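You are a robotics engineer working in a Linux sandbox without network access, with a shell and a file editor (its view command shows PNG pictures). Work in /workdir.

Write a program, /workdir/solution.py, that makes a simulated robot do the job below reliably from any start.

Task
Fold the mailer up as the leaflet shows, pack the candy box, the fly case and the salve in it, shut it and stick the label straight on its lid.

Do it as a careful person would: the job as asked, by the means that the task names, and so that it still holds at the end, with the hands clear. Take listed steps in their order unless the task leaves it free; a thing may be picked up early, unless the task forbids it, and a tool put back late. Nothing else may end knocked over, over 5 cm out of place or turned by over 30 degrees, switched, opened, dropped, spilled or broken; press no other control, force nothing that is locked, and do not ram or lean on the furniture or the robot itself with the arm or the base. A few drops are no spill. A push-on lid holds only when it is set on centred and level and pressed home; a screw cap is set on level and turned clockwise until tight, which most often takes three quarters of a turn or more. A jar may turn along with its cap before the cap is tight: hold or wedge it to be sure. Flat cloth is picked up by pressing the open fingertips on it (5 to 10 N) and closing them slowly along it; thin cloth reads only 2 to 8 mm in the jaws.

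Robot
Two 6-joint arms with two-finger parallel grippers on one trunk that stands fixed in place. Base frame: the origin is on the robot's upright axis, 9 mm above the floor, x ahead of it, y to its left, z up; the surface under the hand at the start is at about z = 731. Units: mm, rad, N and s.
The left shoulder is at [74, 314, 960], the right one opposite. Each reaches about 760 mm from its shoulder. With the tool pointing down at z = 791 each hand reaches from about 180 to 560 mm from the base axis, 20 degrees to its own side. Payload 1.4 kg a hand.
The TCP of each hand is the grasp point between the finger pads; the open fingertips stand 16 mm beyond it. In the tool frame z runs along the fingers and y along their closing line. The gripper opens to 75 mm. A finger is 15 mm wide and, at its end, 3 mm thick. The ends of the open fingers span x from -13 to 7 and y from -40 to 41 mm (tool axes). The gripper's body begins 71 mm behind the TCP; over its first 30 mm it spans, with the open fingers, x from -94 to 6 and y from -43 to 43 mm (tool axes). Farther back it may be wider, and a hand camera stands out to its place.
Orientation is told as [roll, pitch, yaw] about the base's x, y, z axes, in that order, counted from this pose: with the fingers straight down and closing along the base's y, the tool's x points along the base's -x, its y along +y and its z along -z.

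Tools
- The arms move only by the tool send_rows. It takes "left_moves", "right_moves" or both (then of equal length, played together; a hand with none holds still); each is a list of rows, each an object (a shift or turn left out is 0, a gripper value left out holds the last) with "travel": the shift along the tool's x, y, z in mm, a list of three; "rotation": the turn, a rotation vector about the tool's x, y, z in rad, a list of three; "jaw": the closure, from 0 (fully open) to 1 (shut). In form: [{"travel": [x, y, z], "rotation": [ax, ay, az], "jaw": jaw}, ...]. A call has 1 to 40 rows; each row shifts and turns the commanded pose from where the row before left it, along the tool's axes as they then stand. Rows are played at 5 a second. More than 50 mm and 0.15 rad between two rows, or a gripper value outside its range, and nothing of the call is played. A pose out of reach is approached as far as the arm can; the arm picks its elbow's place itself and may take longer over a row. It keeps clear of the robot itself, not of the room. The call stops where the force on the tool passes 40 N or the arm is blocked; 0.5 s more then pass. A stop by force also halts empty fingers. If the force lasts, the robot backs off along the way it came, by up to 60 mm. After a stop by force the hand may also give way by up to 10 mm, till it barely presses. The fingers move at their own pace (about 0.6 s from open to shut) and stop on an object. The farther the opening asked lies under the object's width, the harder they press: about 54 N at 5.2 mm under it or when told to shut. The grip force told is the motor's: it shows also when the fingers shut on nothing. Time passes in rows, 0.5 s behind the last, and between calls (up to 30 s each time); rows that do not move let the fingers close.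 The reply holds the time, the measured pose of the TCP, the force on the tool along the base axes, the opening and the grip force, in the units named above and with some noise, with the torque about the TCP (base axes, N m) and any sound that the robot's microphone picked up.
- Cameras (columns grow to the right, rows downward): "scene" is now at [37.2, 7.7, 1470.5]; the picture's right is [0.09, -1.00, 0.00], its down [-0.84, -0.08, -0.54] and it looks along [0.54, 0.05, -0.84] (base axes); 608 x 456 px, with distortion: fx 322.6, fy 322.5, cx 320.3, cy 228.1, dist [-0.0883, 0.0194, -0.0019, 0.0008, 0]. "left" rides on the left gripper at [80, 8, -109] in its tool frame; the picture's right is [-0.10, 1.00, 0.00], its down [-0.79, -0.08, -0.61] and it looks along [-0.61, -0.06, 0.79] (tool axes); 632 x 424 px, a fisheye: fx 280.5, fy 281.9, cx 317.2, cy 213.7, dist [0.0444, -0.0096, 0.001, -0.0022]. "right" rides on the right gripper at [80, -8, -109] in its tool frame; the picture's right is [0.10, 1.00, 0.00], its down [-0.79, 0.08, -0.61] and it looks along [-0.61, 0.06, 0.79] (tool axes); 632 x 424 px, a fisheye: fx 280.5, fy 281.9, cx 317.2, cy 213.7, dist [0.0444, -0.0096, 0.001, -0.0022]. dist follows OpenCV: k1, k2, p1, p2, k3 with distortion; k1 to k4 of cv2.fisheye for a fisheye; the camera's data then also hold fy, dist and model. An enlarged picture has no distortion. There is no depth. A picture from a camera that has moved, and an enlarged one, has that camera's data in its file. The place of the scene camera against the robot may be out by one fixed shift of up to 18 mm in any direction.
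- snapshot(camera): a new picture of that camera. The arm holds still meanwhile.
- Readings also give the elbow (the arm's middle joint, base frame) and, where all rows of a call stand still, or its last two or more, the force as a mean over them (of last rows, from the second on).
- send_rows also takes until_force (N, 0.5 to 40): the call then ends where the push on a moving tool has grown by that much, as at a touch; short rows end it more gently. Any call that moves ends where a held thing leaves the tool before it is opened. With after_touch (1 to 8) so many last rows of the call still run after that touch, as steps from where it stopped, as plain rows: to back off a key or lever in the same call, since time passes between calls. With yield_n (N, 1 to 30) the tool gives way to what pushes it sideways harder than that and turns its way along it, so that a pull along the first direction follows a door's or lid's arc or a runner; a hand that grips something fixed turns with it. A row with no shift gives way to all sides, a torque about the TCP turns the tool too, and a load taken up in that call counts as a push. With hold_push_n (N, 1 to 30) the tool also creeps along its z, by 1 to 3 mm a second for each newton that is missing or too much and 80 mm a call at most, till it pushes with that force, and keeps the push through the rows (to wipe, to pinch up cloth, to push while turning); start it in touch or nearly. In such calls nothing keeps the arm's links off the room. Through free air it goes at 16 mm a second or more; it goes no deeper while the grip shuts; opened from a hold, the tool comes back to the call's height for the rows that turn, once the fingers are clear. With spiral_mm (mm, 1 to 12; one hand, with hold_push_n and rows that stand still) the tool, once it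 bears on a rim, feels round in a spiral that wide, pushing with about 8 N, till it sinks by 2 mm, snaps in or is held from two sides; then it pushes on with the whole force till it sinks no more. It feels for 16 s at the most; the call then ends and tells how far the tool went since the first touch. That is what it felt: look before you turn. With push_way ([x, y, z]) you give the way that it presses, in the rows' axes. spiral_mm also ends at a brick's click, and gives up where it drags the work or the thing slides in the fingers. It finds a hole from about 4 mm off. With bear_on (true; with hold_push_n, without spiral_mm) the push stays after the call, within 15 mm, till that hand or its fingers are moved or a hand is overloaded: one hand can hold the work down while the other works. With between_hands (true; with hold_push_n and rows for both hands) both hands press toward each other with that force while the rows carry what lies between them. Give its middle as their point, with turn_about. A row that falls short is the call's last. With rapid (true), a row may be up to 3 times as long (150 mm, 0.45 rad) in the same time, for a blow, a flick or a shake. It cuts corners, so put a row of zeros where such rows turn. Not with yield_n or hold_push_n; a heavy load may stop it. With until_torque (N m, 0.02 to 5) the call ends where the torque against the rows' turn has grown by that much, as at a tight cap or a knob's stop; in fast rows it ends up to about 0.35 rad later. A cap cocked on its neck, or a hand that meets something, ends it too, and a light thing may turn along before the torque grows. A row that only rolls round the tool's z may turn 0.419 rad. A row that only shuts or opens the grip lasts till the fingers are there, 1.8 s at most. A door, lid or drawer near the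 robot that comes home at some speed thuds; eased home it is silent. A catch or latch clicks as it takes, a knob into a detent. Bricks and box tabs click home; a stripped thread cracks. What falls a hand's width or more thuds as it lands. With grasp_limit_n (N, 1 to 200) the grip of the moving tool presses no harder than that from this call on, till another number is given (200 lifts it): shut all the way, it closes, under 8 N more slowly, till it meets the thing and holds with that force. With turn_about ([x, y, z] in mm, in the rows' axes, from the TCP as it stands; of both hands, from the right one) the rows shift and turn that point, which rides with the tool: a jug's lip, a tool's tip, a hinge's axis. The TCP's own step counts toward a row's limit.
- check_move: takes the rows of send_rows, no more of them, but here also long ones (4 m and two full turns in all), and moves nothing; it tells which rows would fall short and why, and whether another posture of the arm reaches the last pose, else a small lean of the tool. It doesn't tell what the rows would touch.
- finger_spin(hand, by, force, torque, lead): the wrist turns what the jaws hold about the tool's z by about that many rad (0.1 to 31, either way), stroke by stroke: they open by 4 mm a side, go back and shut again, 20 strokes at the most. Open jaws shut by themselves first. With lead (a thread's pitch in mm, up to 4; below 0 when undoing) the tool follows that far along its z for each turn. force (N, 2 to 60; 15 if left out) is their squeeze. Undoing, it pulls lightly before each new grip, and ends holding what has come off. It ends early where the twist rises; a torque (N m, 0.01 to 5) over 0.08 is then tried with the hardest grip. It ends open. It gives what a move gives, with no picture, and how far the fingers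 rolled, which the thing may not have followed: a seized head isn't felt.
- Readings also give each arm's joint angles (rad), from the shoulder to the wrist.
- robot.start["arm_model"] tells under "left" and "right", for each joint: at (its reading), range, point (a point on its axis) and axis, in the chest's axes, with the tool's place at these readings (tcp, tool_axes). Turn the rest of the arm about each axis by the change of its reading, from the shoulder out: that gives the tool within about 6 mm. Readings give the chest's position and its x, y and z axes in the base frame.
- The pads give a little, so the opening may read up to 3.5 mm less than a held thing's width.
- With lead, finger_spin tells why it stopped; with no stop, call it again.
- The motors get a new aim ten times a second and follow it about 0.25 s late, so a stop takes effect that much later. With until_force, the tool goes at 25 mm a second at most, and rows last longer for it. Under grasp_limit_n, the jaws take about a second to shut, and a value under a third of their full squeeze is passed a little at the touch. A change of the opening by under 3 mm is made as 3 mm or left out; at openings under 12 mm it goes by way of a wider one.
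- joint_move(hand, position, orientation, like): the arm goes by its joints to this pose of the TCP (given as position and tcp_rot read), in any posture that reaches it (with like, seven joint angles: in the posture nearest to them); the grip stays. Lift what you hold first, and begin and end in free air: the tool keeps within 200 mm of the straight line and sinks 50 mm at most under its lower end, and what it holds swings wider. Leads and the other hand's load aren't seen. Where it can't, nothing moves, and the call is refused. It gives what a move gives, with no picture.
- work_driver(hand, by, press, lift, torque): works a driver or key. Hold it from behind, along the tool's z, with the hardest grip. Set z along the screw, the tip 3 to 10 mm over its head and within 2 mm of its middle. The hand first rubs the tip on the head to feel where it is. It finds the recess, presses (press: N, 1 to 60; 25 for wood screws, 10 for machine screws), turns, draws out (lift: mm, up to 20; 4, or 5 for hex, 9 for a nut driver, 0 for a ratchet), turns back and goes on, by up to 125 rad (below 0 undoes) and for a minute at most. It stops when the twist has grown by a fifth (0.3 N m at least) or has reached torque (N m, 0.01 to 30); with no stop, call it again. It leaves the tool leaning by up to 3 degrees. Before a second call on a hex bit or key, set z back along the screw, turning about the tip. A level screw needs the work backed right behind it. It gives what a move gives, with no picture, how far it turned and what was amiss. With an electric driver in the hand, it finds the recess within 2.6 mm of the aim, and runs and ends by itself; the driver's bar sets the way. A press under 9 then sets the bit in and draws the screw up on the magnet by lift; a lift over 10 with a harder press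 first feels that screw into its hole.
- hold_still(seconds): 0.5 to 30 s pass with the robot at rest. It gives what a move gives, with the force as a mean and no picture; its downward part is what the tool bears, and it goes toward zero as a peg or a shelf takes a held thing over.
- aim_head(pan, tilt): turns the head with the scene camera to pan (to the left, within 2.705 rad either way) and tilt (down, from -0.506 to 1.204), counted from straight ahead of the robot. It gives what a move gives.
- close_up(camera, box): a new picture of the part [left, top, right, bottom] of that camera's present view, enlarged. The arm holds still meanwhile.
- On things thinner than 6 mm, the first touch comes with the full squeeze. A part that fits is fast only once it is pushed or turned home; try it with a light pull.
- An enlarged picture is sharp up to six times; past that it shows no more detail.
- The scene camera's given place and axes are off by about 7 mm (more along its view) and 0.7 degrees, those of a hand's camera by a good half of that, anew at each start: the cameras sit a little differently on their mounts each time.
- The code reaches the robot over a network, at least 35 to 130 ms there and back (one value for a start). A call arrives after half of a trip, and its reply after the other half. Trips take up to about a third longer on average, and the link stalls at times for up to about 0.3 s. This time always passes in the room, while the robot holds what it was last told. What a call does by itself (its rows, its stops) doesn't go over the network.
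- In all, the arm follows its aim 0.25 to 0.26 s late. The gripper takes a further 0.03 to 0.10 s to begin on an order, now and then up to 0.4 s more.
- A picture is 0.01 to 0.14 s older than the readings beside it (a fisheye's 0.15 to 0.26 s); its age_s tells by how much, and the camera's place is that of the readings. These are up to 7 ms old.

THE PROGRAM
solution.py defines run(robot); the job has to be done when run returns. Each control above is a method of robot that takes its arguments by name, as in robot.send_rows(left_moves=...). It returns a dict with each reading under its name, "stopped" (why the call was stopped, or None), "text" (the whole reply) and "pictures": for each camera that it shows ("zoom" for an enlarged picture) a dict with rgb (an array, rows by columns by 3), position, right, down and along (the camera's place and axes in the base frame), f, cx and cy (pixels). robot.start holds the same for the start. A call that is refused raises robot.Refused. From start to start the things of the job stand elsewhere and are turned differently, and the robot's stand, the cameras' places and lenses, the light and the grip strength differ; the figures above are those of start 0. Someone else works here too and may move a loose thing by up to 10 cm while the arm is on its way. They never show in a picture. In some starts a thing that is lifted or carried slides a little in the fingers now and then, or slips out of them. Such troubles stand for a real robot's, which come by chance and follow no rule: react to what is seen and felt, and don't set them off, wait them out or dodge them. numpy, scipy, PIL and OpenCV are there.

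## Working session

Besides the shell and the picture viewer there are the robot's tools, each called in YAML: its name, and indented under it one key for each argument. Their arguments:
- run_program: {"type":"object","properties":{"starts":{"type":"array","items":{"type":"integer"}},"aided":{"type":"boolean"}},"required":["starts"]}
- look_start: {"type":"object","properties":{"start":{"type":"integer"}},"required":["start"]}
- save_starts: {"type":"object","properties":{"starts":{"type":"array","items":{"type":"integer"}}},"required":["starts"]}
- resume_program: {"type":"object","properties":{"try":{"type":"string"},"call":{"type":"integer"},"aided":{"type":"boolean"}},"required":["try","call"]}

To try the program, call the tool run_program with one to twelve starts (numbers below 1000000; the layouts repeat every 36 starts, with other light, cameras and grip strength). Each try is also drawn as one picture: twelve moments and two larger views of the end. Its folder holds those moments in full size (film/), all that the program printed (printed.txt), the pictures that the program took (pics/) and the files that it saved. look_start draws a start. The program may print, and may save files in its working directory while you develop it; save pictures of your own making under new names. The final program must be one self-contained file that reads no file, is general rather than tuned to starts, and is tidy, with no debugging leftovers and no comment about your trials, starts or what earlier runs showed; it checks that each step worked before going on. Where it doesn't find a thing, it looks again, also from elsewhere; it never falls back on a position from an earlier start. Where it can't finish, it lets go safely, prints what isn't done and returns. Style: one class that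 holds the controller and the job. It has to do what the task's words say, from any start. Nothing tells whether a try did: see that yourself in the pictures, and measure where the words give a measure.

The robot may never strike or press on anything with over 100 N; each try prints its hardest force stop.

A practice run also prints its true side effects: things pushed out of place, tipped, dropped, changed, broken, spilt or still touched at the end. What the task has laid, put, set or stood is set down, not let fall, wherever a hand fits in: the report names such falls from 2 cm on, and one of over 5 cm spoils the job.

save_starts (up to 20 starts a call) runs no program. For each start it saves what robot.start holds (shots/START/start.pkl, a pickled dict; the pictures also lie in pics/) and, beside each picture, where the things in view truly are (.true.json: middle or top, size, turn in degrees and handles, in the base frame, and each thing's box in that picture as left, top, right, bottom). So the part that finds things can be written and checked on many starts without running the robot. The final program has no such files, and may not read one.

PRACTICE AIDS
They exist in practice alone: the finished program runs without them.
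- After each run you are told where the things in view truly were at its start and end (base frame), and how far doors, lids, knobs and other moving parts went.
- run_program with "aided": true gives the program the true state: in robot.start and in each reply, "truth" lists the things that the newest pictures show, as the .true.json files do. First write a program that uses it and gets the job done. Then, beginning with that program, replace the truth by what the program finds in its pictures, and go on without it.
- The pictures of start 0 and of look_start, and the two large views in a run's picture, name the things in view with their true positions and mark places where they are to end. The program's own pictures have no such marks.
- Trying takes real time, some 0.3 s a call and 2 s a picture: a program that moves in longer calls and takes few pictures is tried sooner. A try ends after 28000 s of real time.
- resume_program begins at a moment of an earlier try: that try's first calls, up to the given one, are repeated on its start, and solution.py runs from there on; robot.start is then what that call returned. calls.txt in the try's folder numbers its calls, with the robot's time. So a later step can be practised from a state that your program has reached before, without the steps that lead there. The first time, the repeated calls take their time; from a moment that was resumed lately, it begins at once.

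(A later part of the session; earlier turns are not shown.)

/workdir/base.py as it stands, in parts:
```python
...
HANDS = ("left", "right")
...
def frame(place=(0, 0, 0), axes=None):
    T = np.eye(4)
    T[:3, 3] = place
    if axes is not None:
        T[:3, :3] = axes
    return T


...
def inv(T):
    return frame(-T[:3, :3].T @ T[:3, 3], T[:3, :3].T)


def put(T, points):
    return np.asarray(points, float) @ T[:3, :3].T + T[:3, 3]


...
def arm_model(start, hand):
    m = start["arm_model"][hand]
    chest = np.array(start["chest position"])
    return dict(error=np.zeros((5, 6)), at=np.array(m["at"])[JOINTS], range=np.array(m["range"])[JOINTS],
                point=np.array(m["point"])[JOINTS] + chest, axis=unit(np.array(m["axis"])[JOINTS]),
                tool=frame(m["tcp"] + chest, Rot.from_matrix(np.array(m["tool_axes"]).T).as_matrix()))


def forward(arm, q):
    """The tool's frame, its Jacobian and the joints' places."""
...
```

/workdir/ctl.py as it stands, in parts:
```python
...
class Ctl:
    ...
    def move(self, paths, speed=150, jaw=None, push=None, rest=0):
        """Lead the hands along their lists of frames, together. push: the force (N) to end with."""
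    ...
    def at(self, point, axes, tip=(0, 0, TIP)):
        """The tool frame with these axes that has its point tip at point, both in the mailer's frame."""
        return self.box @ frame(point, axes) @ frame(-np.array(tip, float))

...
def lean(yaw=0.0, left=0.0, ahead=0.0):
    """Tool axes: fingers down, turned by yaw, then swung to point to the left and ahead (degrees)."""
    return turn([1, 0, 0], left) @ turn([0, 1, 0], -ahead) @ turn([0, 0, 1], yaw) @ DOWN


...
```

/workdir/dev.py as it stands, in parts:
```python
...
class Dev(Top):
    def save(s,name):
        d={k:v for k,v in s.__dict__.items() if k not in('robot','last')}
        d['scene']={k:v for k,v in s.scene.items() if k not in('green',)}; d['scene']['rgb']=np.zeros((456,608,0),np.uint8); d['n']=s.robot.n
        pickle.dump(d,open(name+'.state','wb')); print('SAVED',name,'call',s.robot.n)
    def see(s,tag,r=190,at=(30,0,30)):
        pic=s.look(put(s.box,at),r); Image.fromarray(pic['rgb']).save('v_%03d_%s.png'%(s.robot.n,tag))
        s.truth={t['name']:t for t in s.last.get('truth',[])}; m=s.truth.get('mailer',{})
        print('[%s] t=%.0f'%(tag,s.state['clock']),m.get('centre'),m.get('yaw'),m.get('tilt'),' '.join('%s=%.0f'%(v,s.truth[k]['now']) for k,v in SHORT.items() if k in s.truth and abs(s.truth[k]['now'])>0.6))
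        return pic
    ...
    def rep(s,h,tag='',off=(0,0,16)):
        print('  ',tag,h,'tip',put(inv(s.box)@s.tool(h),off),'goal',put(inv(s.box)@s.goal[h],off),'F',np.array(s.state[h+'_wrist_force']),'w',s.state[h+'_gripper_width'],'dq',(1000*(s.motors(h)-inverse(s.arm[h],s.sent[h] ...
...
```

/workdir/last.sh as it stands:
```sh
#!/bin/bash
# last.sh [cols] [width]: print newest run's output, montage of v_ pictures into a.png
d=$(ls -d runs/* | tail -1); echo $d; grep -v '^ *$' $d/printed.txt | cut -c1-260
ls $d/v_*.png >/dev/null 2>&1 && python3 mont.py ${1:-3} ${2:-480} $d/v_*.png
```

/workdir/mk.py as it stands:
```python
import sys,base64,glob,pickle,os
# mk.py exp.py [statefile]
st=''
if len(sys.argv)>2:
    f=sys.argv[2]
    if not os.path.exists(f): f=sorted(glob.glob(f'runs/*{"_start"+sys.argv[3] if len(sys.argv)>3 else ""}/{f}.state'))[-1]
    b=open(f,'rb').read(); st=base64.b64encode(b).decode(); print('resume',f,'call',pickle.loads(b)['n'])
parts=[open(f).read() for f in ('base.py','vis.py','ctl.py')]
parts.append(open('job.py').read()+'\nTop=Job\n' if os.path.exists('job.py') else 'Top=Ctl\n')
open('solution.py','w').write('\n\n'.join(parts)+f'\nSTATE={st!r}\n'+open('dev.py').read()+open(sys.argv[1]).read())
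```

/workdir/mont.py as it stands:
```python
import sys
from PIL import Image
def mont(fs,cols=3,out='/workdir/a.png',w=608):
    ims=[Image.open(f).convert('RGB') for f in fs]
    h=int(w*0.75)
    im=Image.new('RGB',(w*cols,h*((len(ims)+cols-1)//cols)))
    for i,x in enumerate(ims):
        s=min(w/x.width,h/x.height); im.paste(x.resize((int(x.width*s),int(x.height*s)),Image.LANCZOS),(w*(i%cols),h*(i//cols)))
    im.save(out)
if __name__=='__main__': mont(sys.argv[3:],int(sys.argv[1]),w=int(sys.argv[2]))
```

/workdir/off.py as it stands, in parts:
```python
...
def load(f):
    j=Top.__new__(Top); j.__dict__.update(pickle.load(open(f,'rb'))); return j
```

View /workdir/a.png

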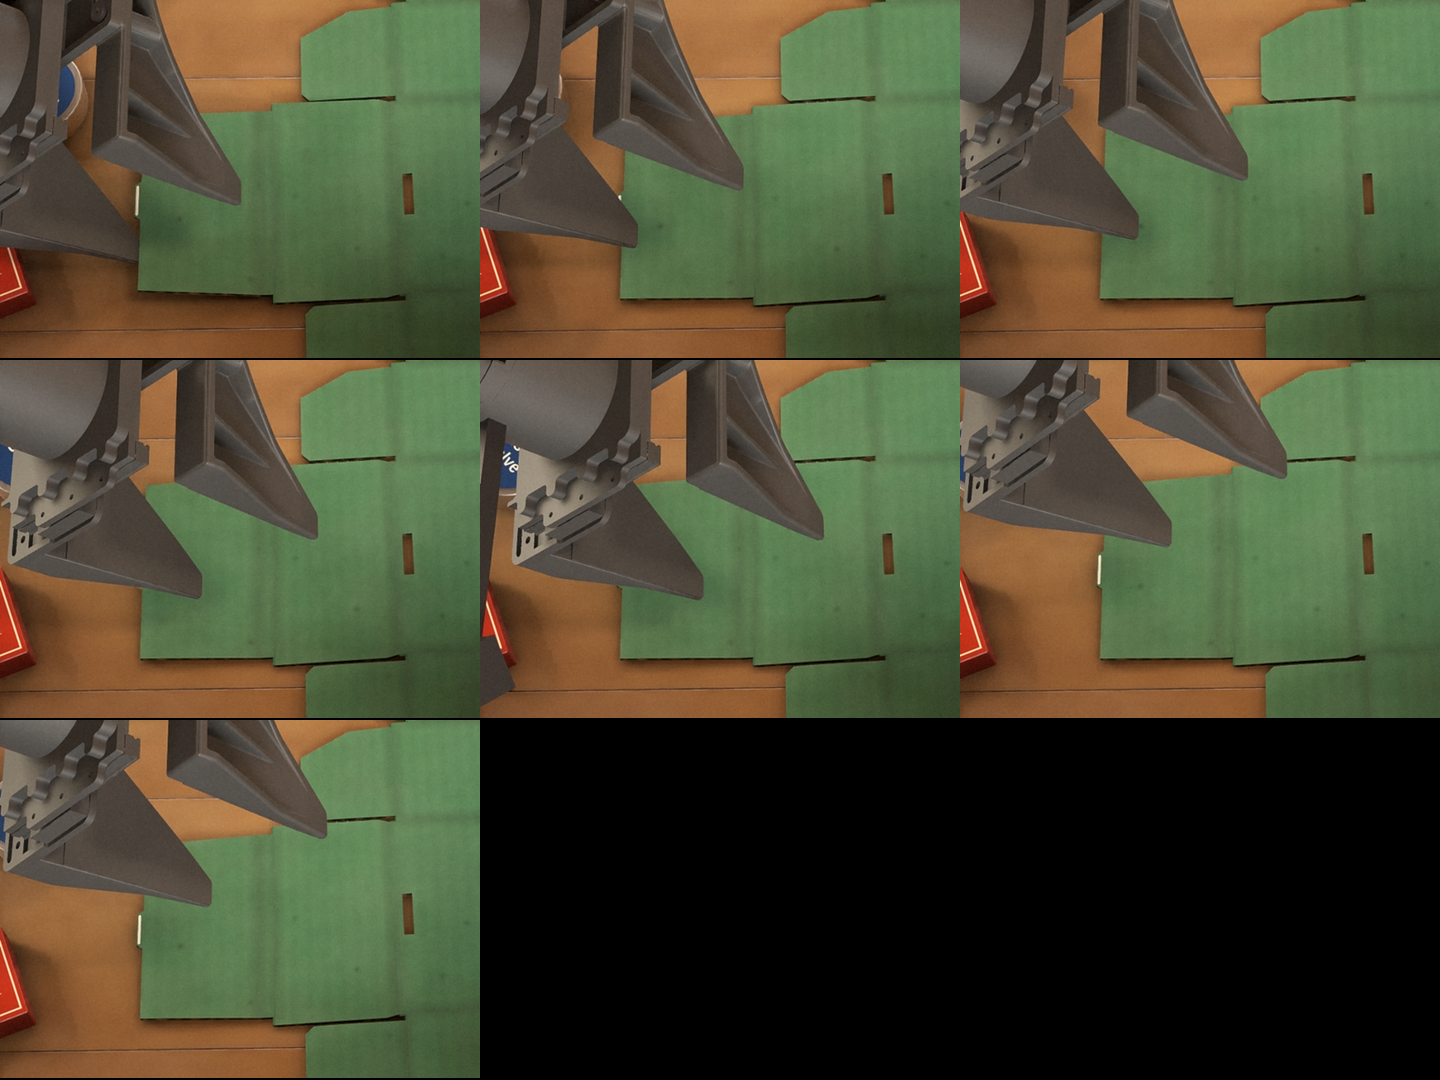

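View /workdir/runs/003_start6/z_leaf.png

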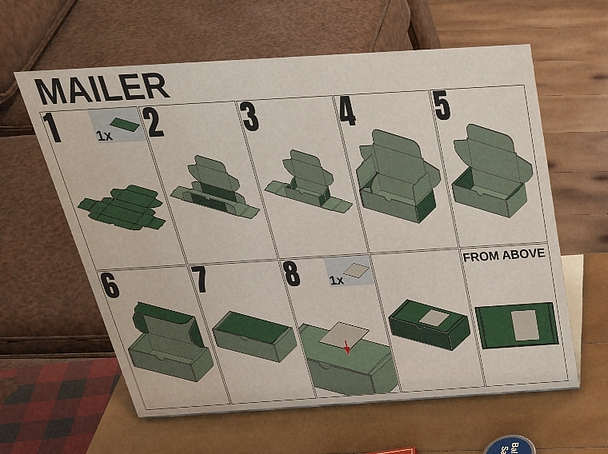

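View /workdir/runs/013_start1/film.png

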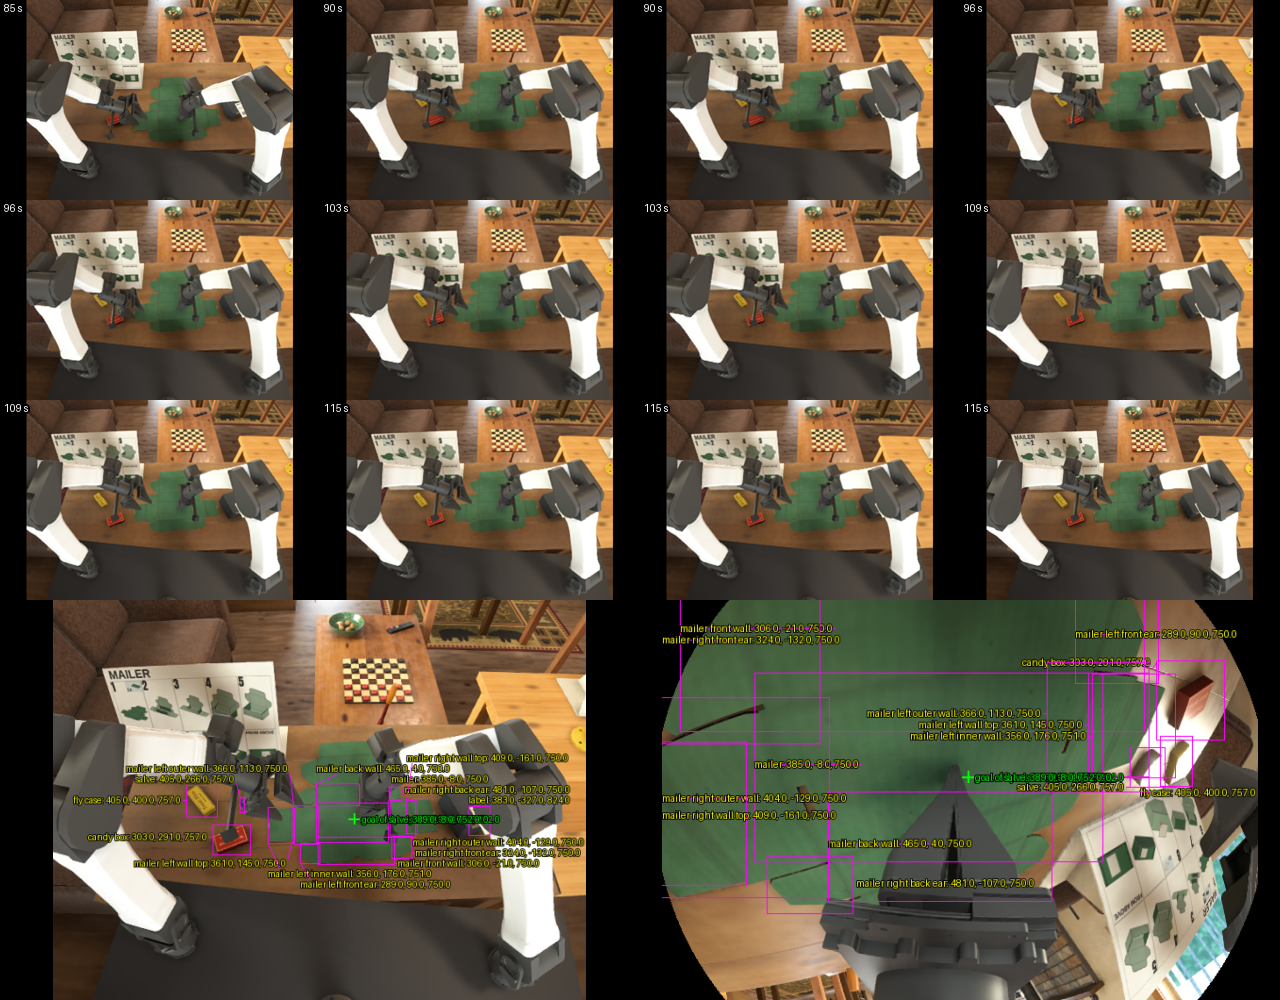

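```bash
cd /workdir && sed -n '/^def exp/,$p' runs/012_start1/solution.py; sed -n '/^def exp/,$p' runs/006_start1/solution.py; for i in 07 08 09; do echo == $i; sed -n '/^def exp/,$p' runs/0${i}_start1/solution.py; grep -v '^ *$' runs/0${i}_start1/printed.txt | cut -c1-200; done; tail -20 runs/013_start1/calls.txt | cut -c1-200
```

```text
def exp(j):
    L,R='left','right'
    B=lean(0,-48,0); tp=(0,37.5,16)
    j.move({},push={R:(0,0,-5)})
    j.move({R:frame([70,0,0])@j.goal[R]},speed=40,push={R:(2,0,-5)}); j.rep(R)
    j.move({},push={R:(0,0,-15)})
    pic=j.see('drag',240); T,g,f=fit_outline(pic,match_outline(pic,pic['T']@j.box,range(-30,31,3),100)); b=inv(pic['T'])@T; print(g,f,b)
    j.box=frame([b[0,3],b[1,3],j.box[2,3]],turn([0,0,1],heading(b)))
    j.move({L:j.at([-25,222,20],B,tp)})
    j.move({L:j.at([-25,219,1.5],B,tp)},speed=20); j.rep(L,'',tp)
    j.move({L:j.at([-25,205,1.5],B,tp)},speed=10,push={L:(0,-4,0)}); j.rep(L,'',tp); j.see('in',70,(0,160,30))
    j.move({L:j.at([-25,190,5],B,tp)},speed=15,push={L:(0,-2,0)}); j.rep(L,'',tp); j.see('in',70,(0,160,30))
    j.save('under')
    if j.truth['mailer left outer wall']['now']<3: return
    j.move({L:j.at([-25,170,6],B,tp)},speed=25); j.rep(L,'',tp); j.see('in',70,(0,160,30))
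    j.move({L:j.at([-25,165,40],B,tp)},speed=25); j.rep(L,'',tp); j.see('in',70,(0,160,30))
    j.move({L:[j.at([-25,200,10],B,tp),j.at([-25,222,6],B,tp)]},speed=25); j.rep(L,'',tp); j.see('out',70,(0,160,30))
    j.save('a')
def exp(j):
    t=time.process_time()
    j.find_blank(); print(time.process_time()-t)
    for h in HANDS: j.calibrate(h); print(time.process_time()-t)
    j.see('cal'); j.save('cal')
== 07
def exp(j):
    L,R='left','right'
    A=lean(0,-25,10); B=lean(0,0,10); tp=(3,3,16)
    j.move({L:j.at([0,0,40],A),R:j.at([-25,-228,40],B,tp)},jaw={L:0,R:0})
    j.move({L:j.at([0,0,8],A),R:j.at([-25,-228,5],B,tp)},speed=50); j.rep(L); j.rep(R,'',tp)
    j.settle(L,R); j.rep(L,'settled'); j.rep(R,'',tp)
    j.move({L:j.at([0,0,1.5],A),R:j.at([-25,-228,-1.5],B,tp)},speed=20,push={L:(0,0,-3),R:(0,0,-2)}); j.rep(L); j.rep(R,'',tp)
    j.move({},push={L:(0,0,-15)}); j.rep(L)
    j.move({R:j.at([-25,-213.5,-1.5],B,tp)},speed=20,push={R:(0,4,-1.5)}); j.rep(R,'edge',tp)
    j.see('edge',60,(0,-200,20))
    for a0,a1 in ((0,20),(20,50),(50,70)):
        an=np.radians(np.linspace(a0,a1,5)[1:])
        j.move({R:[j.at([-25,-158.2-55.3*np.cos(a),-1.5+55.3*np.sin(a)],B,tp) for a in an]},speed=30,push={R:[(0,4*np.cos(a),-4*np.sin(a)) for a in an]})
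        j.rep(R,a1,tp); j.see('lift',60,(0,-180,20))
    j.move({R:j.at([-25,-228,100],B,tp)})
    j.see('rel',60,(0,-180,20)); j.state=j.robot.hold_still(seconds=5); j.see('rel'); j.save('a')
    left tip [-2.1  1.6  6.8] goal [0. 0. 8.] F [ 1.5 -0.9  1.8] w 0.0 dq [ -2. -15.  -1.   9.  -4.  -3.]
    right tip [ -26.5 -226.4    7.6] goal [ -25. -228.    5.] F [-3.4  0.2  3. ] w 0.0 dq [ -2. -27.  -2.  14. -12.  -5.]
   settled left tip [-2.2  1.2  6.2] goal [0. 0. 8.] F [ 1.  -2.1 -1.4] w 0.0 dq [-1. 12. -2. -9. -6. -3.]
    right tip [ -26.  -227.4    6.2] goal [ -25. -228.    5.] F [-5.2  0.9 12.7] w 0.0 dq [  5. -44.  -7.  51. -19.   6.]
    left tip [-3.1  1.7  3.8] goal [0.  0.  1.5] F [-0.6  1.8  7.2] w 0.0 dq [  1. -40. -15.   2. -18.   4.]
    right tip [ -25.1 -227.1    4.5] goal [ -25.  -228.    -1.5] F [-9.2  3.5 18.2] w 0.0 dq [  7. -59. -14.  49. -18.   4.]
    left tip [-5.5  4.   0.8] goal [0.  0.  1.5] F [ 0.1  0.  18. ] w 0.0 dq [  1. -92. -52. -97. -85.  30.]
   edge right tip [ -24.3 -218.1   -0.4] goal [ -25.  -213.5   -1.5] F [-1.3 -6.9  8.8] w 0.0 dq [-25. -37.   4.  33.  64. -36.]
[edge] t=80 [334.0, -14.0, 750.0] -82.0 0 
   20 right tip [ -24.8 -209.4   14. ] goal [ -25.  -210.2   17.4] F [ 0.6 -2.8 -1.8] w 0.0 dq [-14.  12.  16. -15.  50. -19.]
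[lift] t=82 [334.0, -14.0, 750.0] -82.0 0 Ro=4 Rt=2 Ri=2
   50 right tip [ -24.9 -202.4   37.2] goal [ -25.  -193.7   40.9] F [ 0.7 -4.  -1.1] w 0.0 dq [-19.   9.  12. -13.  65. -27.]
[lift] t=84 [334.0, -14.0, 750.0] -82.0 0 Ro=8 Rt=10 Ri=9
   70 right tip [ -25.3 -195.8   47.1] goal [ -25.  -177.1   50.5] F [ 2.1 -3.8 -1.5] w 0.0 dq [-23.   8.   8.  -4.  83. -32.]
[lift] t=86 [334.0, -14.0, 750.0] -82.0 0 Rt=1 Ri=-1
[rel] t=88 [334.0, -14.0, 750.0] -82.0 0 Rt=1 Ri=-1
[rel] t=94 [334.0, -14.0, 750.0] -82.0 0 Rt=1 Ri=-1
SAVED a call 69
== 08
def exp(j):
    L,R='left','right'
    A=lean(0,25,10); B=lean(0,-15,0); tp=(0,37.5,16)
    j.move({R:j.at([0,0,40],A),L:j.at([-25,226,40],B,tp)},jaw={R:0})
    j.move({R:j.at([0,0,6],A),L:j.at([-25,226,5],B,tp)},speed=50); j.rep(R); j.rep(L,'',tp)
    j.move({R:j.at([0,0,1.5],A),L:j.at([-25,226,-1.5],B,tp)},speed=20,push={R:(0,0,-4),L:(0,0,-4)}); j.rep(R); j.rep(L,'',tp)
    j.move({},push={R:(0,0,-15)}); j.rep(R)
    j.move({L:j.at([-25,213.5,-1.5],B,tp)},speed=20,push={L:(0,-7,-3)}); j.rep(L,'edge',tp)
    j.see('edge',60,(0,180,20)); j.save('edge')
    for y,z,l,f in ((213,8,25,4),(212,16,50,4),(209,28,55,3),(200,35,55,3),(185,35,55,3)):
        j.move({L:j.at([-25,y,z],lean(0,-l,0),tp)},speed=40,push={L:(0,-f,-f*z/80)})
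        j.rep(L,z,tp); j.see('lift',60,(0,180,20)); j.cam(L,'c')
    j.save('a')
    right tip [-1.4 -0.4  5.7] goal [-0.  0.  6.] F [-0.2  0.2  1.1] w 0.0 dq [ -4. -13.  -7.  13.   7.  -7.]
    left tip [-27.7 227.1   4.5] goal [-25. 226.   5.] F [ 0.9 -0.4  2.1] w 75.0 dq [ -1. -15.  -2.  10.  13.   0.]
    right tip [-2.8 -1.4  3. ] goal [-0.   0.   1.5] F [ 0.1 -1.9  8.1] w 0.0 dq [ -4. -41. -14.   0. -16.   1.]
    left tip [-29.6 228.6   0.2] goal [-25.  226.   -1.5] F [-1.2  1.5  9.6] w 74.8 dq [ -0. -37.  -8.  26.  -7.   4.]
    right tip [-3.6 -3.   1.1] goal [-0.   0.   1.5] F [ 0.6 -2.1 16.7] w 0.0 dq [ -3. -89. -43. -53. -81.  18.]
   edge left tip [-29.  223.5   0.4] goal [-25.  213.5  -1.5] F [-4.4  9.   9.8] w 75.0 dq [-26. -23.  21. 124. 105. -26.]
[edge] t=76 [334.0, -14.0, 750.0] -82.0 0 
SAVED edge call 55
   8 left tip [-25.4 202.1  12.5] goal [-25. 213.   8.] F [ 0.9 -1.6 -1.4] w 75.0 dq [ 4.  9. -7. 34. 12.  5.]
[lift] t=78 [334.0, -14.0, 750.0] -82.0 0 Lo=1
   16 left tip [-28.9 205.9  17.7] goal [-25. 212.  16.] F [-0.6 -1.5  1.9] w 75.0 dq [ 27. -29.   3.  -7.  45.  36.]
[lift] t=80 [334.0, -14.0, 750.0] -82.0 0 Lo=1
   28 left tip [-25.1 205.1  28.1] goal [-25. 209.  28.] F [ 0.9 -0.5 -1.5] w 75.0 dq [ 27. -18.  11. -23.  41.  34.]
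[lift] t=82 [334.0, -14.0, 750.0] -82.0 0 Lo=1
   35 left tip [-26.5 197.1  35.1] goal [-25. 200.  35.] F [ 1.3  0.8 -1.1] w 75.0 dq [12. -1. -8.  9. 25. 13.]
[lift] t=84 [334.0, -14.0, 750.0] -82.0 0 Lo=1
   35 left tip [-27.1 181.7  34. ] goal [-25. 185.  35.] F [ 2.6  1.5 -2. ] w 75.0 dq [17.  2. -9. 12. 25. 17.]
[lift] t=85 [334.0, -14.0, 750.0] -82.0 0 Lo=1
SAVED a call 70
== 09
def exp(j):
    L,R='left','right'
    A=lean(0,25,10); B=lean(0,-15,0); tp=(0,37.5,16)
    j.move({R:j.at([0,0,40],A),L:j.at([-25,218,40],B,tp)},jaw={R:0})
    j.move({R:j.at([0,0,6],A),L:j.at([-25,218,5],B,tp)},speed=50); j.rep(R); j.rep(L,'',tp)
    j.move({R:j.at([0,0,1.5],A),L:j.at([-25,218,-.5],B,tp)},speed=20,push={R:(0,0,-4),L:(0,0,-1)}); j.rep(R); j.rep(L,'',tp)
    j.move({},push={R:(0,0,-15)}); j.rep(R)
    j.move({L:j.at([-25,213.5,0],B,tp)},speed=10,push={L:(0,-5,0)}); j.rep(L,'edge',tp)
    j.see('edge',60,(0,180,20)); j.save('edge')
    for y,z,l,f in ((213,8,20,4),(212,16,50,4),(209,28,55,3),(200,35,55,3),(185,35,55,3)):
        j.move({L:j.at([-25,y,z],lean(0,-l,0),tp)},speed=15 if z<10 else 40,push={L:(0,-f,-f*z/80)})
        j.rep(L,z,tp); j.see('lift',60,(0,180,20))
    j.save('a')
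    right tip [-2.1 -0.6  5.8] goal [-0.  0.  6.] F [-0.2  0.4  1.1] w 0.0 dq [ -2. -18.  -1.   8.  11.  -6.]
    left tip [-27.4 218.4   4.4] goal [-25. 218.   5.] F [ 0.9 -0.4  2.1] w 75.0 dq [ -3. -12.  -6.  12.   5.  -7.]
    right tip [-2.9 -1.8  3. ] goal [-0.   0.   1.5] F [-0.1 -1.6  8.7] w 0.0 dq [ -3. -42. -13.   1. -14.   0.]
    left tip [-28.2 218.9   0.7] goal [-25.  218.   -0.5] F [-0.8  2.1  6.1] w 75.0 dq [ -4. -20. -10.  24.  -1.  -6.]
    right tip [-4.2 -2.8  0.8] goal [-0.   0.   1.5] F [-0.3 -2.4 19. ] w 0.0 dq [ -0. -88. -43. -51. -77.  20.]
   edge left tip [-26.  211.5   1.1] goal [-25.  213.5  -0. ] F [-2.4  4.1  4.5] w 75.0 dq [-16. -13.  25.  58.  59. -23.]
[edge] t=76 [334.0, -14.0, 750.0] -82.0 0 
SAVED edge call 55
   8 left tip [-25.5 212.5   7.8] goal [-25. 213.   8.] F [ 1.5  0.6 -2.1] w 75.0 dq [-3. 16. -1. 46. 59.  0.]
[lift] t=78 [334.0, -14.0, 750.0] -82.0 0 Lo=2 Lt=1
   16 left tip [-29.5 205.9  17.9] goal [-25. 212.  16.] F [ 0.7 -1.8 -0.6] w 75.0 dq [ 29. -27.  -3.   8.  47.  36.]
[lift] t=80 [334.0, -14.0, 750.0] -82.0 0 Lt=1 Li=1
   28 left tip [-25.9 205.6  27.8] goal [-25. 209.  28.] F [-1.2 -1.9 -1.2] w 75.0 dq [ 24. -16.  14. -25.  42.  42.]
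[lift] t=82 [334.0, -14.0, 750.0] -82.0 0 Lt=1 Li=1
   35 left tip [-26.4 196.4  35.1] goal [-25. 200.  35.] F [ 2.2  2.1 -1.6] w 75.0 dq [14. -1. -6.  3. 26. 22.]
[lift] t=83 [334.0, -14.0, 750.0] -82.0 0 Lt=1 Li=1
   35 left tip [-26.1 181.5  34.5] goal [-25. 185.  35.] F [-0.8  2.7  0.2] w 75.0 dq [17. -4. -3. -0. 26. 21.]
[lift] t=84 [334.0, -14.0, 750.0] -82.0 0 Lt=1 Li=1
SAVED a call 65
71 92.2 s send_rows
72 94.2 s send_rows
73 94.3 s close_up
74 96.4 s send_rows
75 96.5 s close_up
76 98.0 s send_rows
77 99.5 s send_rows
78 99.6 s close_up
79 101.3 s send_rows
80 101.4 s close_up
81 103.1 s send_rows
82 103.2 s close_up
83 104.9 s send_rows
84 105.0 s close_up
85 106.7 s send_rows
86 106.8 s close_up
87 109.3 s send_rows
88 109.5 s close_up
89 115.3 s hold_still
90 115.4 s close_up
```

```bash
cd /workdir && cat > e.py <<'E'
def exp(j):
    L,R='left','right'
    B=lean(0,0,0); tp=(0,-3,16)
    for F in (7,10,5):
        j.move({L:j.at([-25,218,60],B,tp)},jaw={L:0})
        j.move({L:j.at([-25,218,6],B,tp)},speed=80)
        j.move({L:j.at([-25,217,-1],B,tp)},speed=20,push={L:(0,0,-1)}); j.rep(L,'',tp)
        j.move({L:j.at([-25,213.5,-1],B,tp)},speed=6,push={L:(0,-F,0)}); j.rep(L,'edge',tp)
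        P=[(212,15),(205,38),(190,52),(170,45)]
        j.move({L:[j.at([-25,y,z],B,tp) for y,z in P]},speed=40,push={L:[(0,-f,0) for f in (F,F,F*.7,3)]})
        j.rep(L,F,tp); j.see('lift',90,(0,140,30))
        if j.truth['mailer left inner wall']['now']>8: break
    else: return
    j.save('up')
    for y,z in ((150,45),(130,45)):
        j.move({L:j.at([-25,y,z],B,tp)},speed=40,push={L:(0,-3,0)}); j.rep(L,'',tp); j.see('in',90,(0,140,30))
    j.move({L:[j.at([-25,170,10],B,tp),j.at([-25,220,6],B,tp)]},speed=40); j.see('out',90,(0,140,30))
    j.state=j.robot.hold_still(seconds=5); j.see('rel',90,(0,140,30))
    j.save('a')
E
python mk.py e.py runs/013_start1/a.state
```

```text
resume runs/013_start1/a.state call 90
```

resume_program:
  try: "013_start1"
  call: 90
  aided: true

```text
start 1: the program ran to its end; ended at 138 s after 14 calls; force stops 0; side effects: gift mailer is still touched; picture: runs/014_start1/film.png
truly, at the start (base frame, mm): mailer middle [334.0, -14.0, 750.0], turned -82.0 degrees; candy box middle [303.0, 291.0, 757.0], turned 119.0 degrees; mailer inside top [338.0, -13.0, 752.0], turned -82.0 degrees; fly case middle [405.0, 400.0, 757.0], turned 48.0 degrees; salve middle [405.0, 266.0, 757.0], turned -130.0 degrees; label middle [383.0, -327.0, 824.0], turned -67.0 degrees; mailer front wall middle [255.0, -25.0, 750.0], turned to 0.0 degrees (shut 90.0, open 0.0); mailer left inner wall middle [307.0, 170.0, 750.0], turned to -0.0 degrees (shut 90.0, open 0.0); mailer right front ear middle [272.0, -137.0, 750.0], turned to -0.0 degrees (shut 90.0, open 0.0); mailer left wall top middle [312.0, 139.0, 750.0], turned to -0.0 degrees (shut 90.0, open 0.0); mailer right outer wall middle [352.0, -135.0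, 750.0], turned to -0.0 degrees (shut 90.0, open 0.0); mailer left outer wall middle [317.0, 107.0, 750.0], turned to -0.0 degrees (shut 90.0, open 0.0); mailer right wall top middle [356.0, -167.0, 750.0], turned to -0.0 degrees (shut 90.0, open 0.0); mailer left front ear middle [240.0, 86.0, 750.0], turned to -0.0 degrees (shut 90.0, open 0.0); mailer left back ear middle [396.0, 109.0, 750.0], turned to 0.0 degrees (shut 90.0, open 0.0); mailer back wall middle [414.0, -2.0, 750.0], turned to -0.0 degrees (shut 90.0, open 0.0)
truly, at the end (base frame, mm): mailer middle [385.0, -9.0, 750.0], turned -81.0 degrees; candy box middle [303.0, 291.0, 757.0], turned 119.0 degrees; mailer inside top [389.0, -8.0, 752.0], turned -81.0 degrees; fly case middle [405.0, 400.0, 757.0], turned 48.0 degrees; salve middle [405.0, 266.0, 757.0], turned -130.0 degrees; label middle [383.0, -327.0, 824.0], turned -67.0 degrees; mailer left inner wall middle [359.0, 158.0, 781.0], turned to 5.8 degrees (shut 90.0, open 0.0); mailer left wall top middle [362.0, 143.0, 754.0], turned to 54.7 degrees (shut 90.0, open 0.0); mailer back wall middle [465.0, 4.0, 750.0], turned to 0.0 degrees (shut 90.0, open 0.0); mailer front wall middle [306.0, -21.0, 750.0], turned to 0.0 degrees (shut 90.0, open 0.0); mailer left outer wall middle [366.0, 112.0, 750.0], turned to 0.2 degrees (shut 90.0, open 0.0); mailer right outer wall middle [404.0, -130.0, 750.0], turned to 0.0 degrees (shut 90.0, open 0.0); mailer left front ear middle [290.0, 90.0, 750.0], turned to 0.0 degrees (shut 90.0, open 0.0); mailer right back ear middle [481.0, -108.0, 750.0], turned to 0.0 degrees (shut 90.0, open 0.0); mailer right front ear middle [325.0, -132.0, 750.0], turned to 0.0 degrees (shut 90.0, open 0.0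); mailer right wall top middle [409.0, -162.0, 750.0], turned to -0.0 degrees (shut 90.0, open 0.0)
truly, parts that move: mailer front wall turns from 90 (shut) to 0 (open) degrees: 0 at the start, 0 to 0 on the way, 0 at the end; mailer left inner wall turns from 90 (shut) to 0 (open) degrees: -0 at the start, -0 to 18.2 on the way, 5.8 at the end; mailer right front ear turns from 90 (shut) to 0 (open) degrees: -0 at the start, -0 to -0 on the way, 0 at the end; mailer left wall top turns from 90 (shut) to 0 (open) degrees: -0 at the start, -0 to 106.2 on the way, 54.7 at the end; mailer right outer wall turns from 90 (shut) to 0 (open) degrees: -0 at the start, -0 to -0 on the way, 0 at the end; mailer left outer wall turns from 90 (shut) to 0 (open) degrees: -0 at the start, -0 to 4 on the way, 0.2 at the end; mailer right wall top turns from 90 (shut) to 0 (open) degrees: -0 at the start, -0 to -0 on the way, -0 at the end; mailer left front ear turns from 90 (shut) to 0 (open) degrees: -0 at the start, -0 to -0 on the way, 0 at the end
```

```bash
cd /workdir && ./last.sh
```

```text
runs/014_start1
    left tip [-26.6 217.2  -0.2] goal [-25. 217.  -1.] F [0.2 0.6 7.5] w 0.0 dq [ 15. -12. -22.  35.  22.  12.]
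   edge left tip [-24.6 208.9   0.1] goal [-25.  213.5  -1. ] F [-4.   6.8  4.7] w 0.0 dq [-10.  -2.  11.  85. 104. -19.]
   7 left tip [-24.9 179.6  51.5] goal [-25. 170.  45.] F [-2.8  7.4  7.8] w 0.0 dq [ -7. -18.  -3. 104.  92. -20.]
[lift] t=125 [385.0, -9.0, 750.0] -81.0 0 Lt=44 Li=16
SAVED up call 96
    left tip [-26.1 152.6  52.6] goal [-25. 150.  45.] F [-2.7  3.   3. ] w 0.0 dq [  3.  -9. -21.  99.  76. -11.]
[in] t=126 [385.0, -9.0, 750.0] -81.0 0 Lt=76 Li=18
    left tip [-26.7 123.   44.4] goal [-25. 130.  45.] F [-4.   3.2  0.5] w 0.0 dq [  7.  11. -11.  54.  44.  -3.]
[in] t=128 [385.0, -9.0, 750.0] -81.0 0 Lo=4 Lt=106 Li=15
[out] t=132 [385.0, -9.0, 750.0] -81.0 0 Lt=55 Li=6
[rel] t=138 [385.0, -9.0, 750.0] -81.0 0 Lt=55 Li=6
SAVED a call 104
```

View /workdir/a.png

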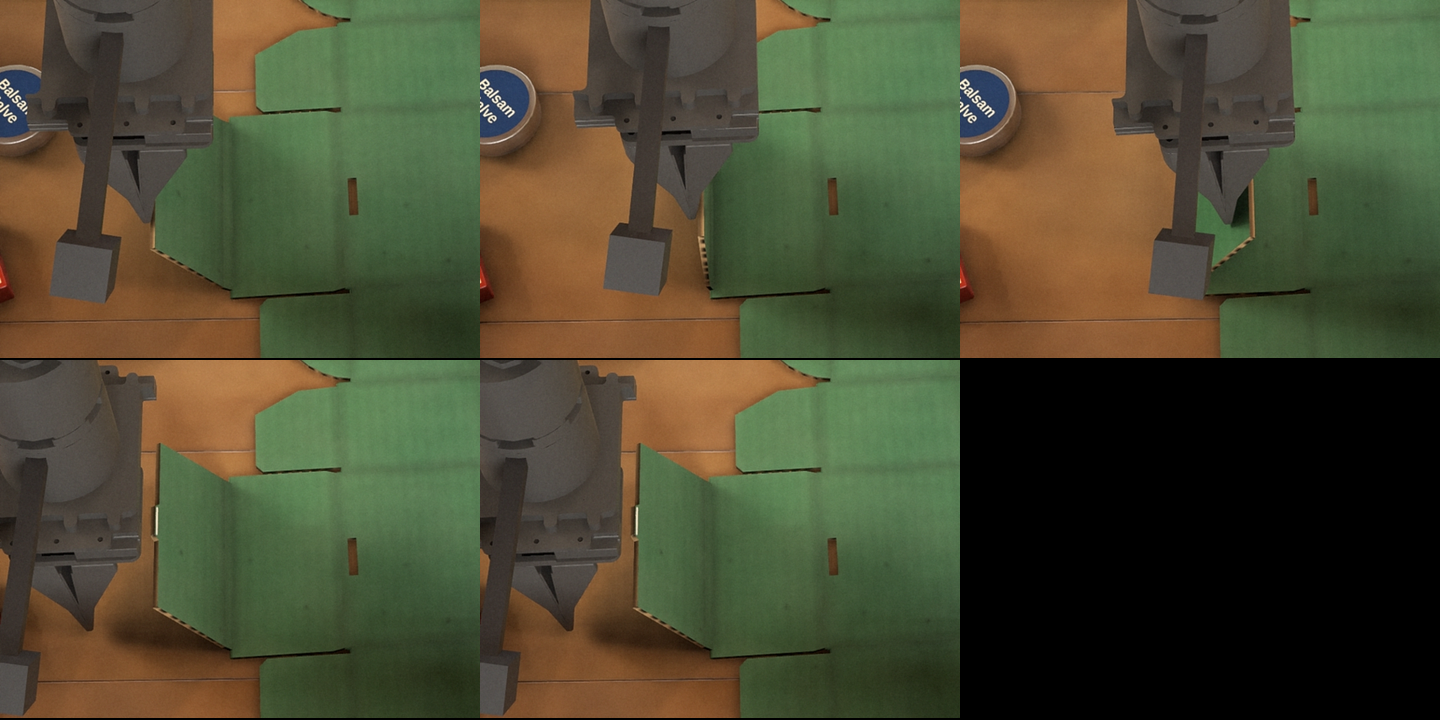

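```bash
cd /workdir
cat > e.py <<'E'
def exp(j):
    L,R='left','right'
    A=lean(70,10,15); B=lean(-90,0,0); tp=(0,3,16)
    j.move({L:frame([0,0,110])@j.goal[L],R:frame([0,0,30])@j.goal[R]})
    j.move({L:j.at([-114,25,110],B,tp),R:j.at([95,20,30],A)})
    j.move({L:j.at([-114,25,6],B,tp),R:j.at([95,20,6],A)},speed=80)
    j.move({L:j.at([-112.5,25,-1],B,tp),R:j.at([95,20,1.5],A)},speed=20,push={L:(0,0,-1),R:(0,0,-4)}); j.rep(L,'',tp)
    j.move({},push={R:(0,0,-18)})
    F=10
    j.move({L:j.at([-109,25,-1],B,tp)},speed=6,push={L:(F,0,0),R:(-F/2,0,-18)}); j.rep(L,'edge',tp)
    P=[(-107,15),(-96,36),(-80,46),(-70,40)]
    j.move({L:[j.at([x,25,z],B,tp) for x,z in P]},speed=40,push={L:[(f,0,0) for f in (F,F,F*.7,4)]})
    j.rep(L,F,tp); j.see('lift',130,(-50,0,30))
    if j.truth['mailer front wall']['now']<8: return
    j.save('up')
    def at(a,r=42,l=0): return j.at([-51.5-r*np.cos(np.radians(a))-3*np.sin(np.radians(a)),25,1.5+r*np.sin(np.radians(a))-3*np.cos(np.radians(a))],lean(-90,0,l),tp)
    def back(a):
        j.move({L:[at(b) for b in np.arange(a,19,-15)]},speed=70); j.see('rel',130,(-50,0,30))
    back(60)
    for a,hold in ((90,0),(90,0),(90,25),(120,0),(150,0),(178,0),(178,20)):
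        an=np.r_[np.arange(30,a,15),a]
        j.move({L:[at(b) for b in an]},speed=70,push={L:[(4*np.sin(np.radians(b)),0,4*np.cos(np.radians(b))) for b in an]}); j.rep(L,a,tp)
        if hold: j.state=j.robot.hold_still(seconds=hold); j.rep(L,a,tp)
        j.see('in%d'%a,130,(-50,0,30)); back(a)
    j.state=j.robot.hold_still(seconds=25); j.see('rel',130,(-50,0,30))
    j.save('a')
E
python mk.py e.py runs/014_start1/a.state
```

```text
resume runs/014_start1/a.state call 104
```

resume_program:
  try: "014_start1"
  call: 104
  aided: true

```text
start 1: the program ran to its end; ended at 142 s after 3 calls; force stops 0; side effects: none; picture: runs/015_start1/film.png
truly, at the start (base frame, mm): mailer middle [334.0, -14.0, 750.0], turned -82.0 degrees; candy box middle [303.0, 291.0, 757.0], turned 119.0 degrees; mailer inside top [338.0, -13.0, 752.0], turned -82.0 degrees; fly case middle [405.0, 400.0, 757.0], turned 48.0 degrees; salve middle [405.0, 266.0, 757.0], turned -130.0 degrees; label middle [383.0, -327.0, 824.0], turned -67.0 degrees; mailer front wall middle [255.0, -25.0, 750.0], turned to 0.0 degrees (shut 90.0, open 0.0); mailer left inner wall middle [307.0, 170.0, 750.0], turned to -0.0 degrees (shut 90.0, open 0.0); mailer right front ear middle [272.0, -137.0, 750.0], turned to -0.0 degrees (shut 90.0, open 0.0); mailer left wall top middle [312.0, 139.0, 750.0], turned to -0.0 degrees (shut 90.0, open 0.0); mailer right outer wall middle [352.0, -135.0, 750.0], turned to -0.0 degrees (shut 90.0, open 0.0); mailer left outer wall middle [317.0, 107.0, 750.0], turned to -0.0 degrees (shut 90.0, open 0.0); mailer right wall top middle [356.0, -167.0, 750.0], turned to -0.0 degrees (shut 90.0, open 0.0); mailer left front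 ear middle [240.0, 86.0, 750.0], turned to -0.0 degrees (shut 90.0, open 0.0); mailer left back ear middle [396.0, 109.0, 750.0], turned to 0.0 degrees (shut 90.0, open 0.0); mailer back wall middle [414.0, -2.0, 750.0], turned to -0.0 degrees (shut 90.0, open 0.0)
truly, at the end (base frame, mm): mailer middle [386.0, -10.0, 750.0], turned -81.0 degrees; candy box middle [303.0, 291.0, 757.0], turned 119.0 degrees; mailer inside top [390.0, -10.0, 752.0], turned -81.0 degrees; fly case middle [405.0, 400.0, 757.0], turned 48.0 degrees; salve middle [405.0, 266.0, 757.0], turned -130.0 degrees; label middle [383.0, -327.0, 824.0], turned -67.0 degrees; mailer back wall middle [465.0, 2.0, 750.0], turned to -0.0 degrees (shut 90.0, open 0.0); mailer left inner wall middle [359.0, 156.0, 781.0], turned to 5.8 degrees (shut 90.0, open 0.0); mailer lid middle [543.0, 15.0, 750.0], turned to -0.0 degrees (shut 90.0, open 0.0); mailer right back ear middle [481.0, -109.0, 750.0], turned to 0.0 degrees (shut 90.0, open 0.0); mailer left back ear middle [446.0, 113.0, 750.0], turned to 0.0 degrees (shut 90.0, open 0.0); mailer left front ear middle [290.0, 88.0, 750.0], turned to 0.0 degrees (shut 90.0, open 0.0); mailer front wall middle [306.0, -23.0, 750.0], turned to 0.0 degrees (shut 90.0, open 0.0); mailer right outer wall middle [405.0, -131.0, 750.0], turned to 0.0 degrees (shut 90.0, open 0.0); mailer left wall top middle [361.0, 141.0, 754.0], turned to 54.7 degrees (shut 90.0, open 0.0); mailer left outer wall middle [366.0, 110.0, 750.0], turned to 0.2 degrees (shut 90.0, open 0.0)
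truly, parts that move: mailer front wall turns from 90 (shut) to 0 (open) degrees: 0 at the start, 0 to 0 on the way, 0 at the end; mailer left inner wall turns from 90 (shut) to 0 (open) degrees: -0 at the start, -0 to 18.2 on the way, 5.8 at the end; mailer right front ear turns from 90 (shut) to 0 (open) degrees: -0 at the start, -0 to -0 on the way, 0 at the end; mailer left wall top turns from 90 (shut) to 0 (open) degrees: -0 at the start, -0 to 106.2 on the way, 54.7 at the end; mailer right outer wall turns from 90 (shut) to 0 (open) degrees: -0 at the start, -0 to -0 on the way, 0 at the end; mailer left outer wall turns from 90 (shut) to 0 (open) degrees: -0 at the start, -0 to 4 on the way, 0.2 at the end; mailer right wall top turns from 90 (shut) to 0 (open) degrees: -0 at the start, -0 to -0 on the way, -0 at the end; mailer left front ear turns from 90 (shut) to 0 (open) degrees: -0 at the start, -0 to -0 on the way, 0 at the end
```

```bash
cd /workdir && ./last.sh 5 320
```

```text
runs/015_start1
  ! stops so far: 1
  ! stopped in row 8 (left hand): the arm was blocked (arm near the other arm); the commanded pose is now the measured one
Traceback (most recent call last):
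  File "solution.py", line 495, in run
    try: exp(j)
         ~~~^^^
  File "solution.py", line 502, in exp
    j.move({L:j.at([-114,25,110],B,tp),R:j.at([95,20,30],A)})
    ~~~~~~^^^^^^^^^^^^^^^^^^^^^^^^^^^^^^^^^^^^^^^^^^^^^^^^^^^
  File "solution.py", line 304, in move
    self.play(plan, jaw, rest)
    ~~~~~~~~~^^^^^^^^^^^^^^^^^
  File "solution.py", line 330, in play
    raise Trouble("a move was stopped: %s" % self.state["stopped"])
<run_path>.Trouble: a move was stopped: stopped in row 8 (left hand): the arm was blocked (arm near the other arm); the commanded pose is now the measured one
Traceback (most recent call last):
  File "solution.py", line 495, in run
    try: exp(j)
         ~~~^^^
  File "solution.py", line 502, in exp
    j.move({L:j.at([-114,25,110],B,tp),R:j.at([95,20,30],A)})
    ~~~~~~^^^^^^^^^^^^^^^^^^^^^^^^^^^^^^^^^^^^^^^^^^^^^^^^^^^
  File "solution.py", line 304, in move
    self.play(plan, jaw, rest)
    ~~~~~~~~~^^^^^^^^^^^^^^^^^
  File "solution.py", line 330, in play
    raise Trouble("a move was stopped: %s" % self.state["stopped"])
<run_path>.Trouble: a move was stopped: stopped in row 8 (left hand): the arm was blocked (arm near the other arm); the commanded pose is now the measured one
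[err] t=141 [386.0, -10.0, 750.0] -81.0 0 Lt=55 Li=6
```

View /workdir/a.png

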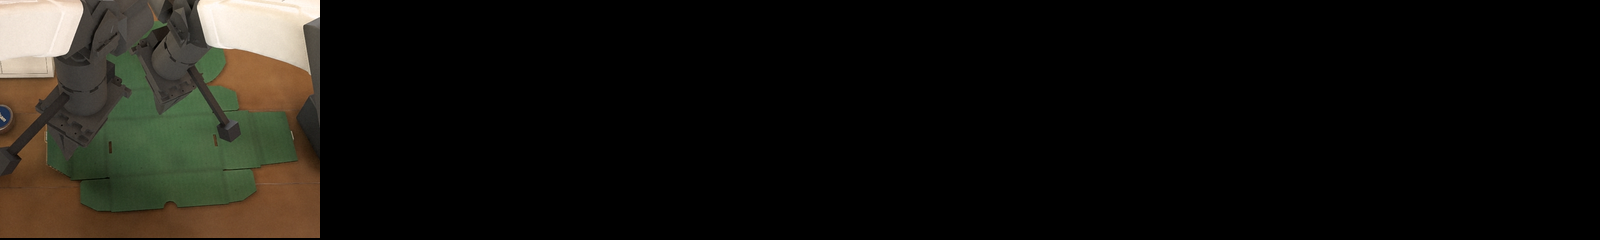

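```bash
cd /workdir && cat off.py; python - <<'E'
import pickle,numpy as np
exec(open('base.py').read())
np.set_printoptions(precision=1,suppress=True)
s=pickle.load(open('shots/1/start.pkl','rb'))
for h in HANDS:
    a=arm_model(s,h); print(a['range'].round(2).tolist()); print(a['at'].round(2).tolist())
    q=a['at'].copy(); q[0]=0;q[5]=0; q[4]=np.pi/2
    T,J,P=forward(a,q); print(T,'\n',P,'\n',J[3:].T); print(put(inv(T),P))
E
python mont.py 2 800 runs/015_start1/film/11*.png runs/015_start1/v_*.png
```

```text
import os,pickle,glob
for f in ('base.py','vis.py','ctl.py'): exec(open(f).read())
Top=Ctl
if os.path.exists('job.py'): exec(open('job.py').read()); Top=Job
np.set_printoptions(precision=2,suppress=True,linewidth=200)
def load(f):
    j=Top.__new__(Top); j.__dict__.update(pickle.load(open(f,'rb'))); return j
[[-2.58, 3.02], [-1.54, 2.06], [0.03, 3.05], [-1.54, 1.54], [0.03, 3.11], [-2.06, 2.06]]
[0.2, 0.13, 1.75, 1.24, 1.56, 0.2]
[[ -1.    0.    0.  325.1]
 [  0.    1.   -0.  300.2]
 [ -0.   -0.   -1.  964.1]
 [  0.    0.    0.    1. ]] 
 [[  59.7  300.2  919.3]
 [  79.7  300.2  960.2]
 [ 112.9  300.2 1222.1]
 [ 364.6  300.2 1205.2]
 [ 405.5  300.2 1131.9]
 [ 366.7  300.2 1095.9]] 
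 [[ 0.  0. -1.]
 [ 0.  1.  0.]
 [ 0.  1.  0.]
 [ 0.  1.  0.]
 [ 1. -0.  0.]
 [-0.  0.  1.]]
[[ 266.2   -0.    39.8]
 [ 245.4   -0.1   -0.7]
 [ 207.4   -0.  -261.9]
 [ -44.    -0.  -240.3]
 [ -83.5   -0.  -166.3]
 [ -44.    -0.  -131. ]]
[[-2.58, 3.02], [-1.54, 2.06], [0.03, 3.05], [-1.54, 1.54], [0.03, 3.11], [-2.06, 2.06]]
[0.78, 0.31, 1.53, 1.3, 1.58, 0.77]
[[  -1.    -0.     0.   371. ]
 [  -0.     1.     0.  -299.8]
 [  -0.     0.    -1.   965. ]
 [   0.     0.     0.     1. ]] 
 [[  59.7 -299.8  919.3]
 [  79.7 -299.7  960.2]
 [ 159.9 -299.7 1211.7]
 [ 412.1 -299.8 1205.9]
 [ 452.5 -299.7 1132.4]
 [ 413.4 -299.8 1096.6]] 
 [[ 0.  0.  1.]
 [-0.  1.  0.]
 [-0.  1.  0.]
 [-0.  1.  0.]
 [-1. -0. -0.]
 [ 0.  0. -1.]]
[[ 311.9   -0.    41.8]
 [ 291.4    0.     1.2]
 [ 208.     0.1 -249.3]
 [ -44.     0.  -240.4]
 [ -83.5    0.  -166.4]
 [ -44.    -0.  -131. ]]
```

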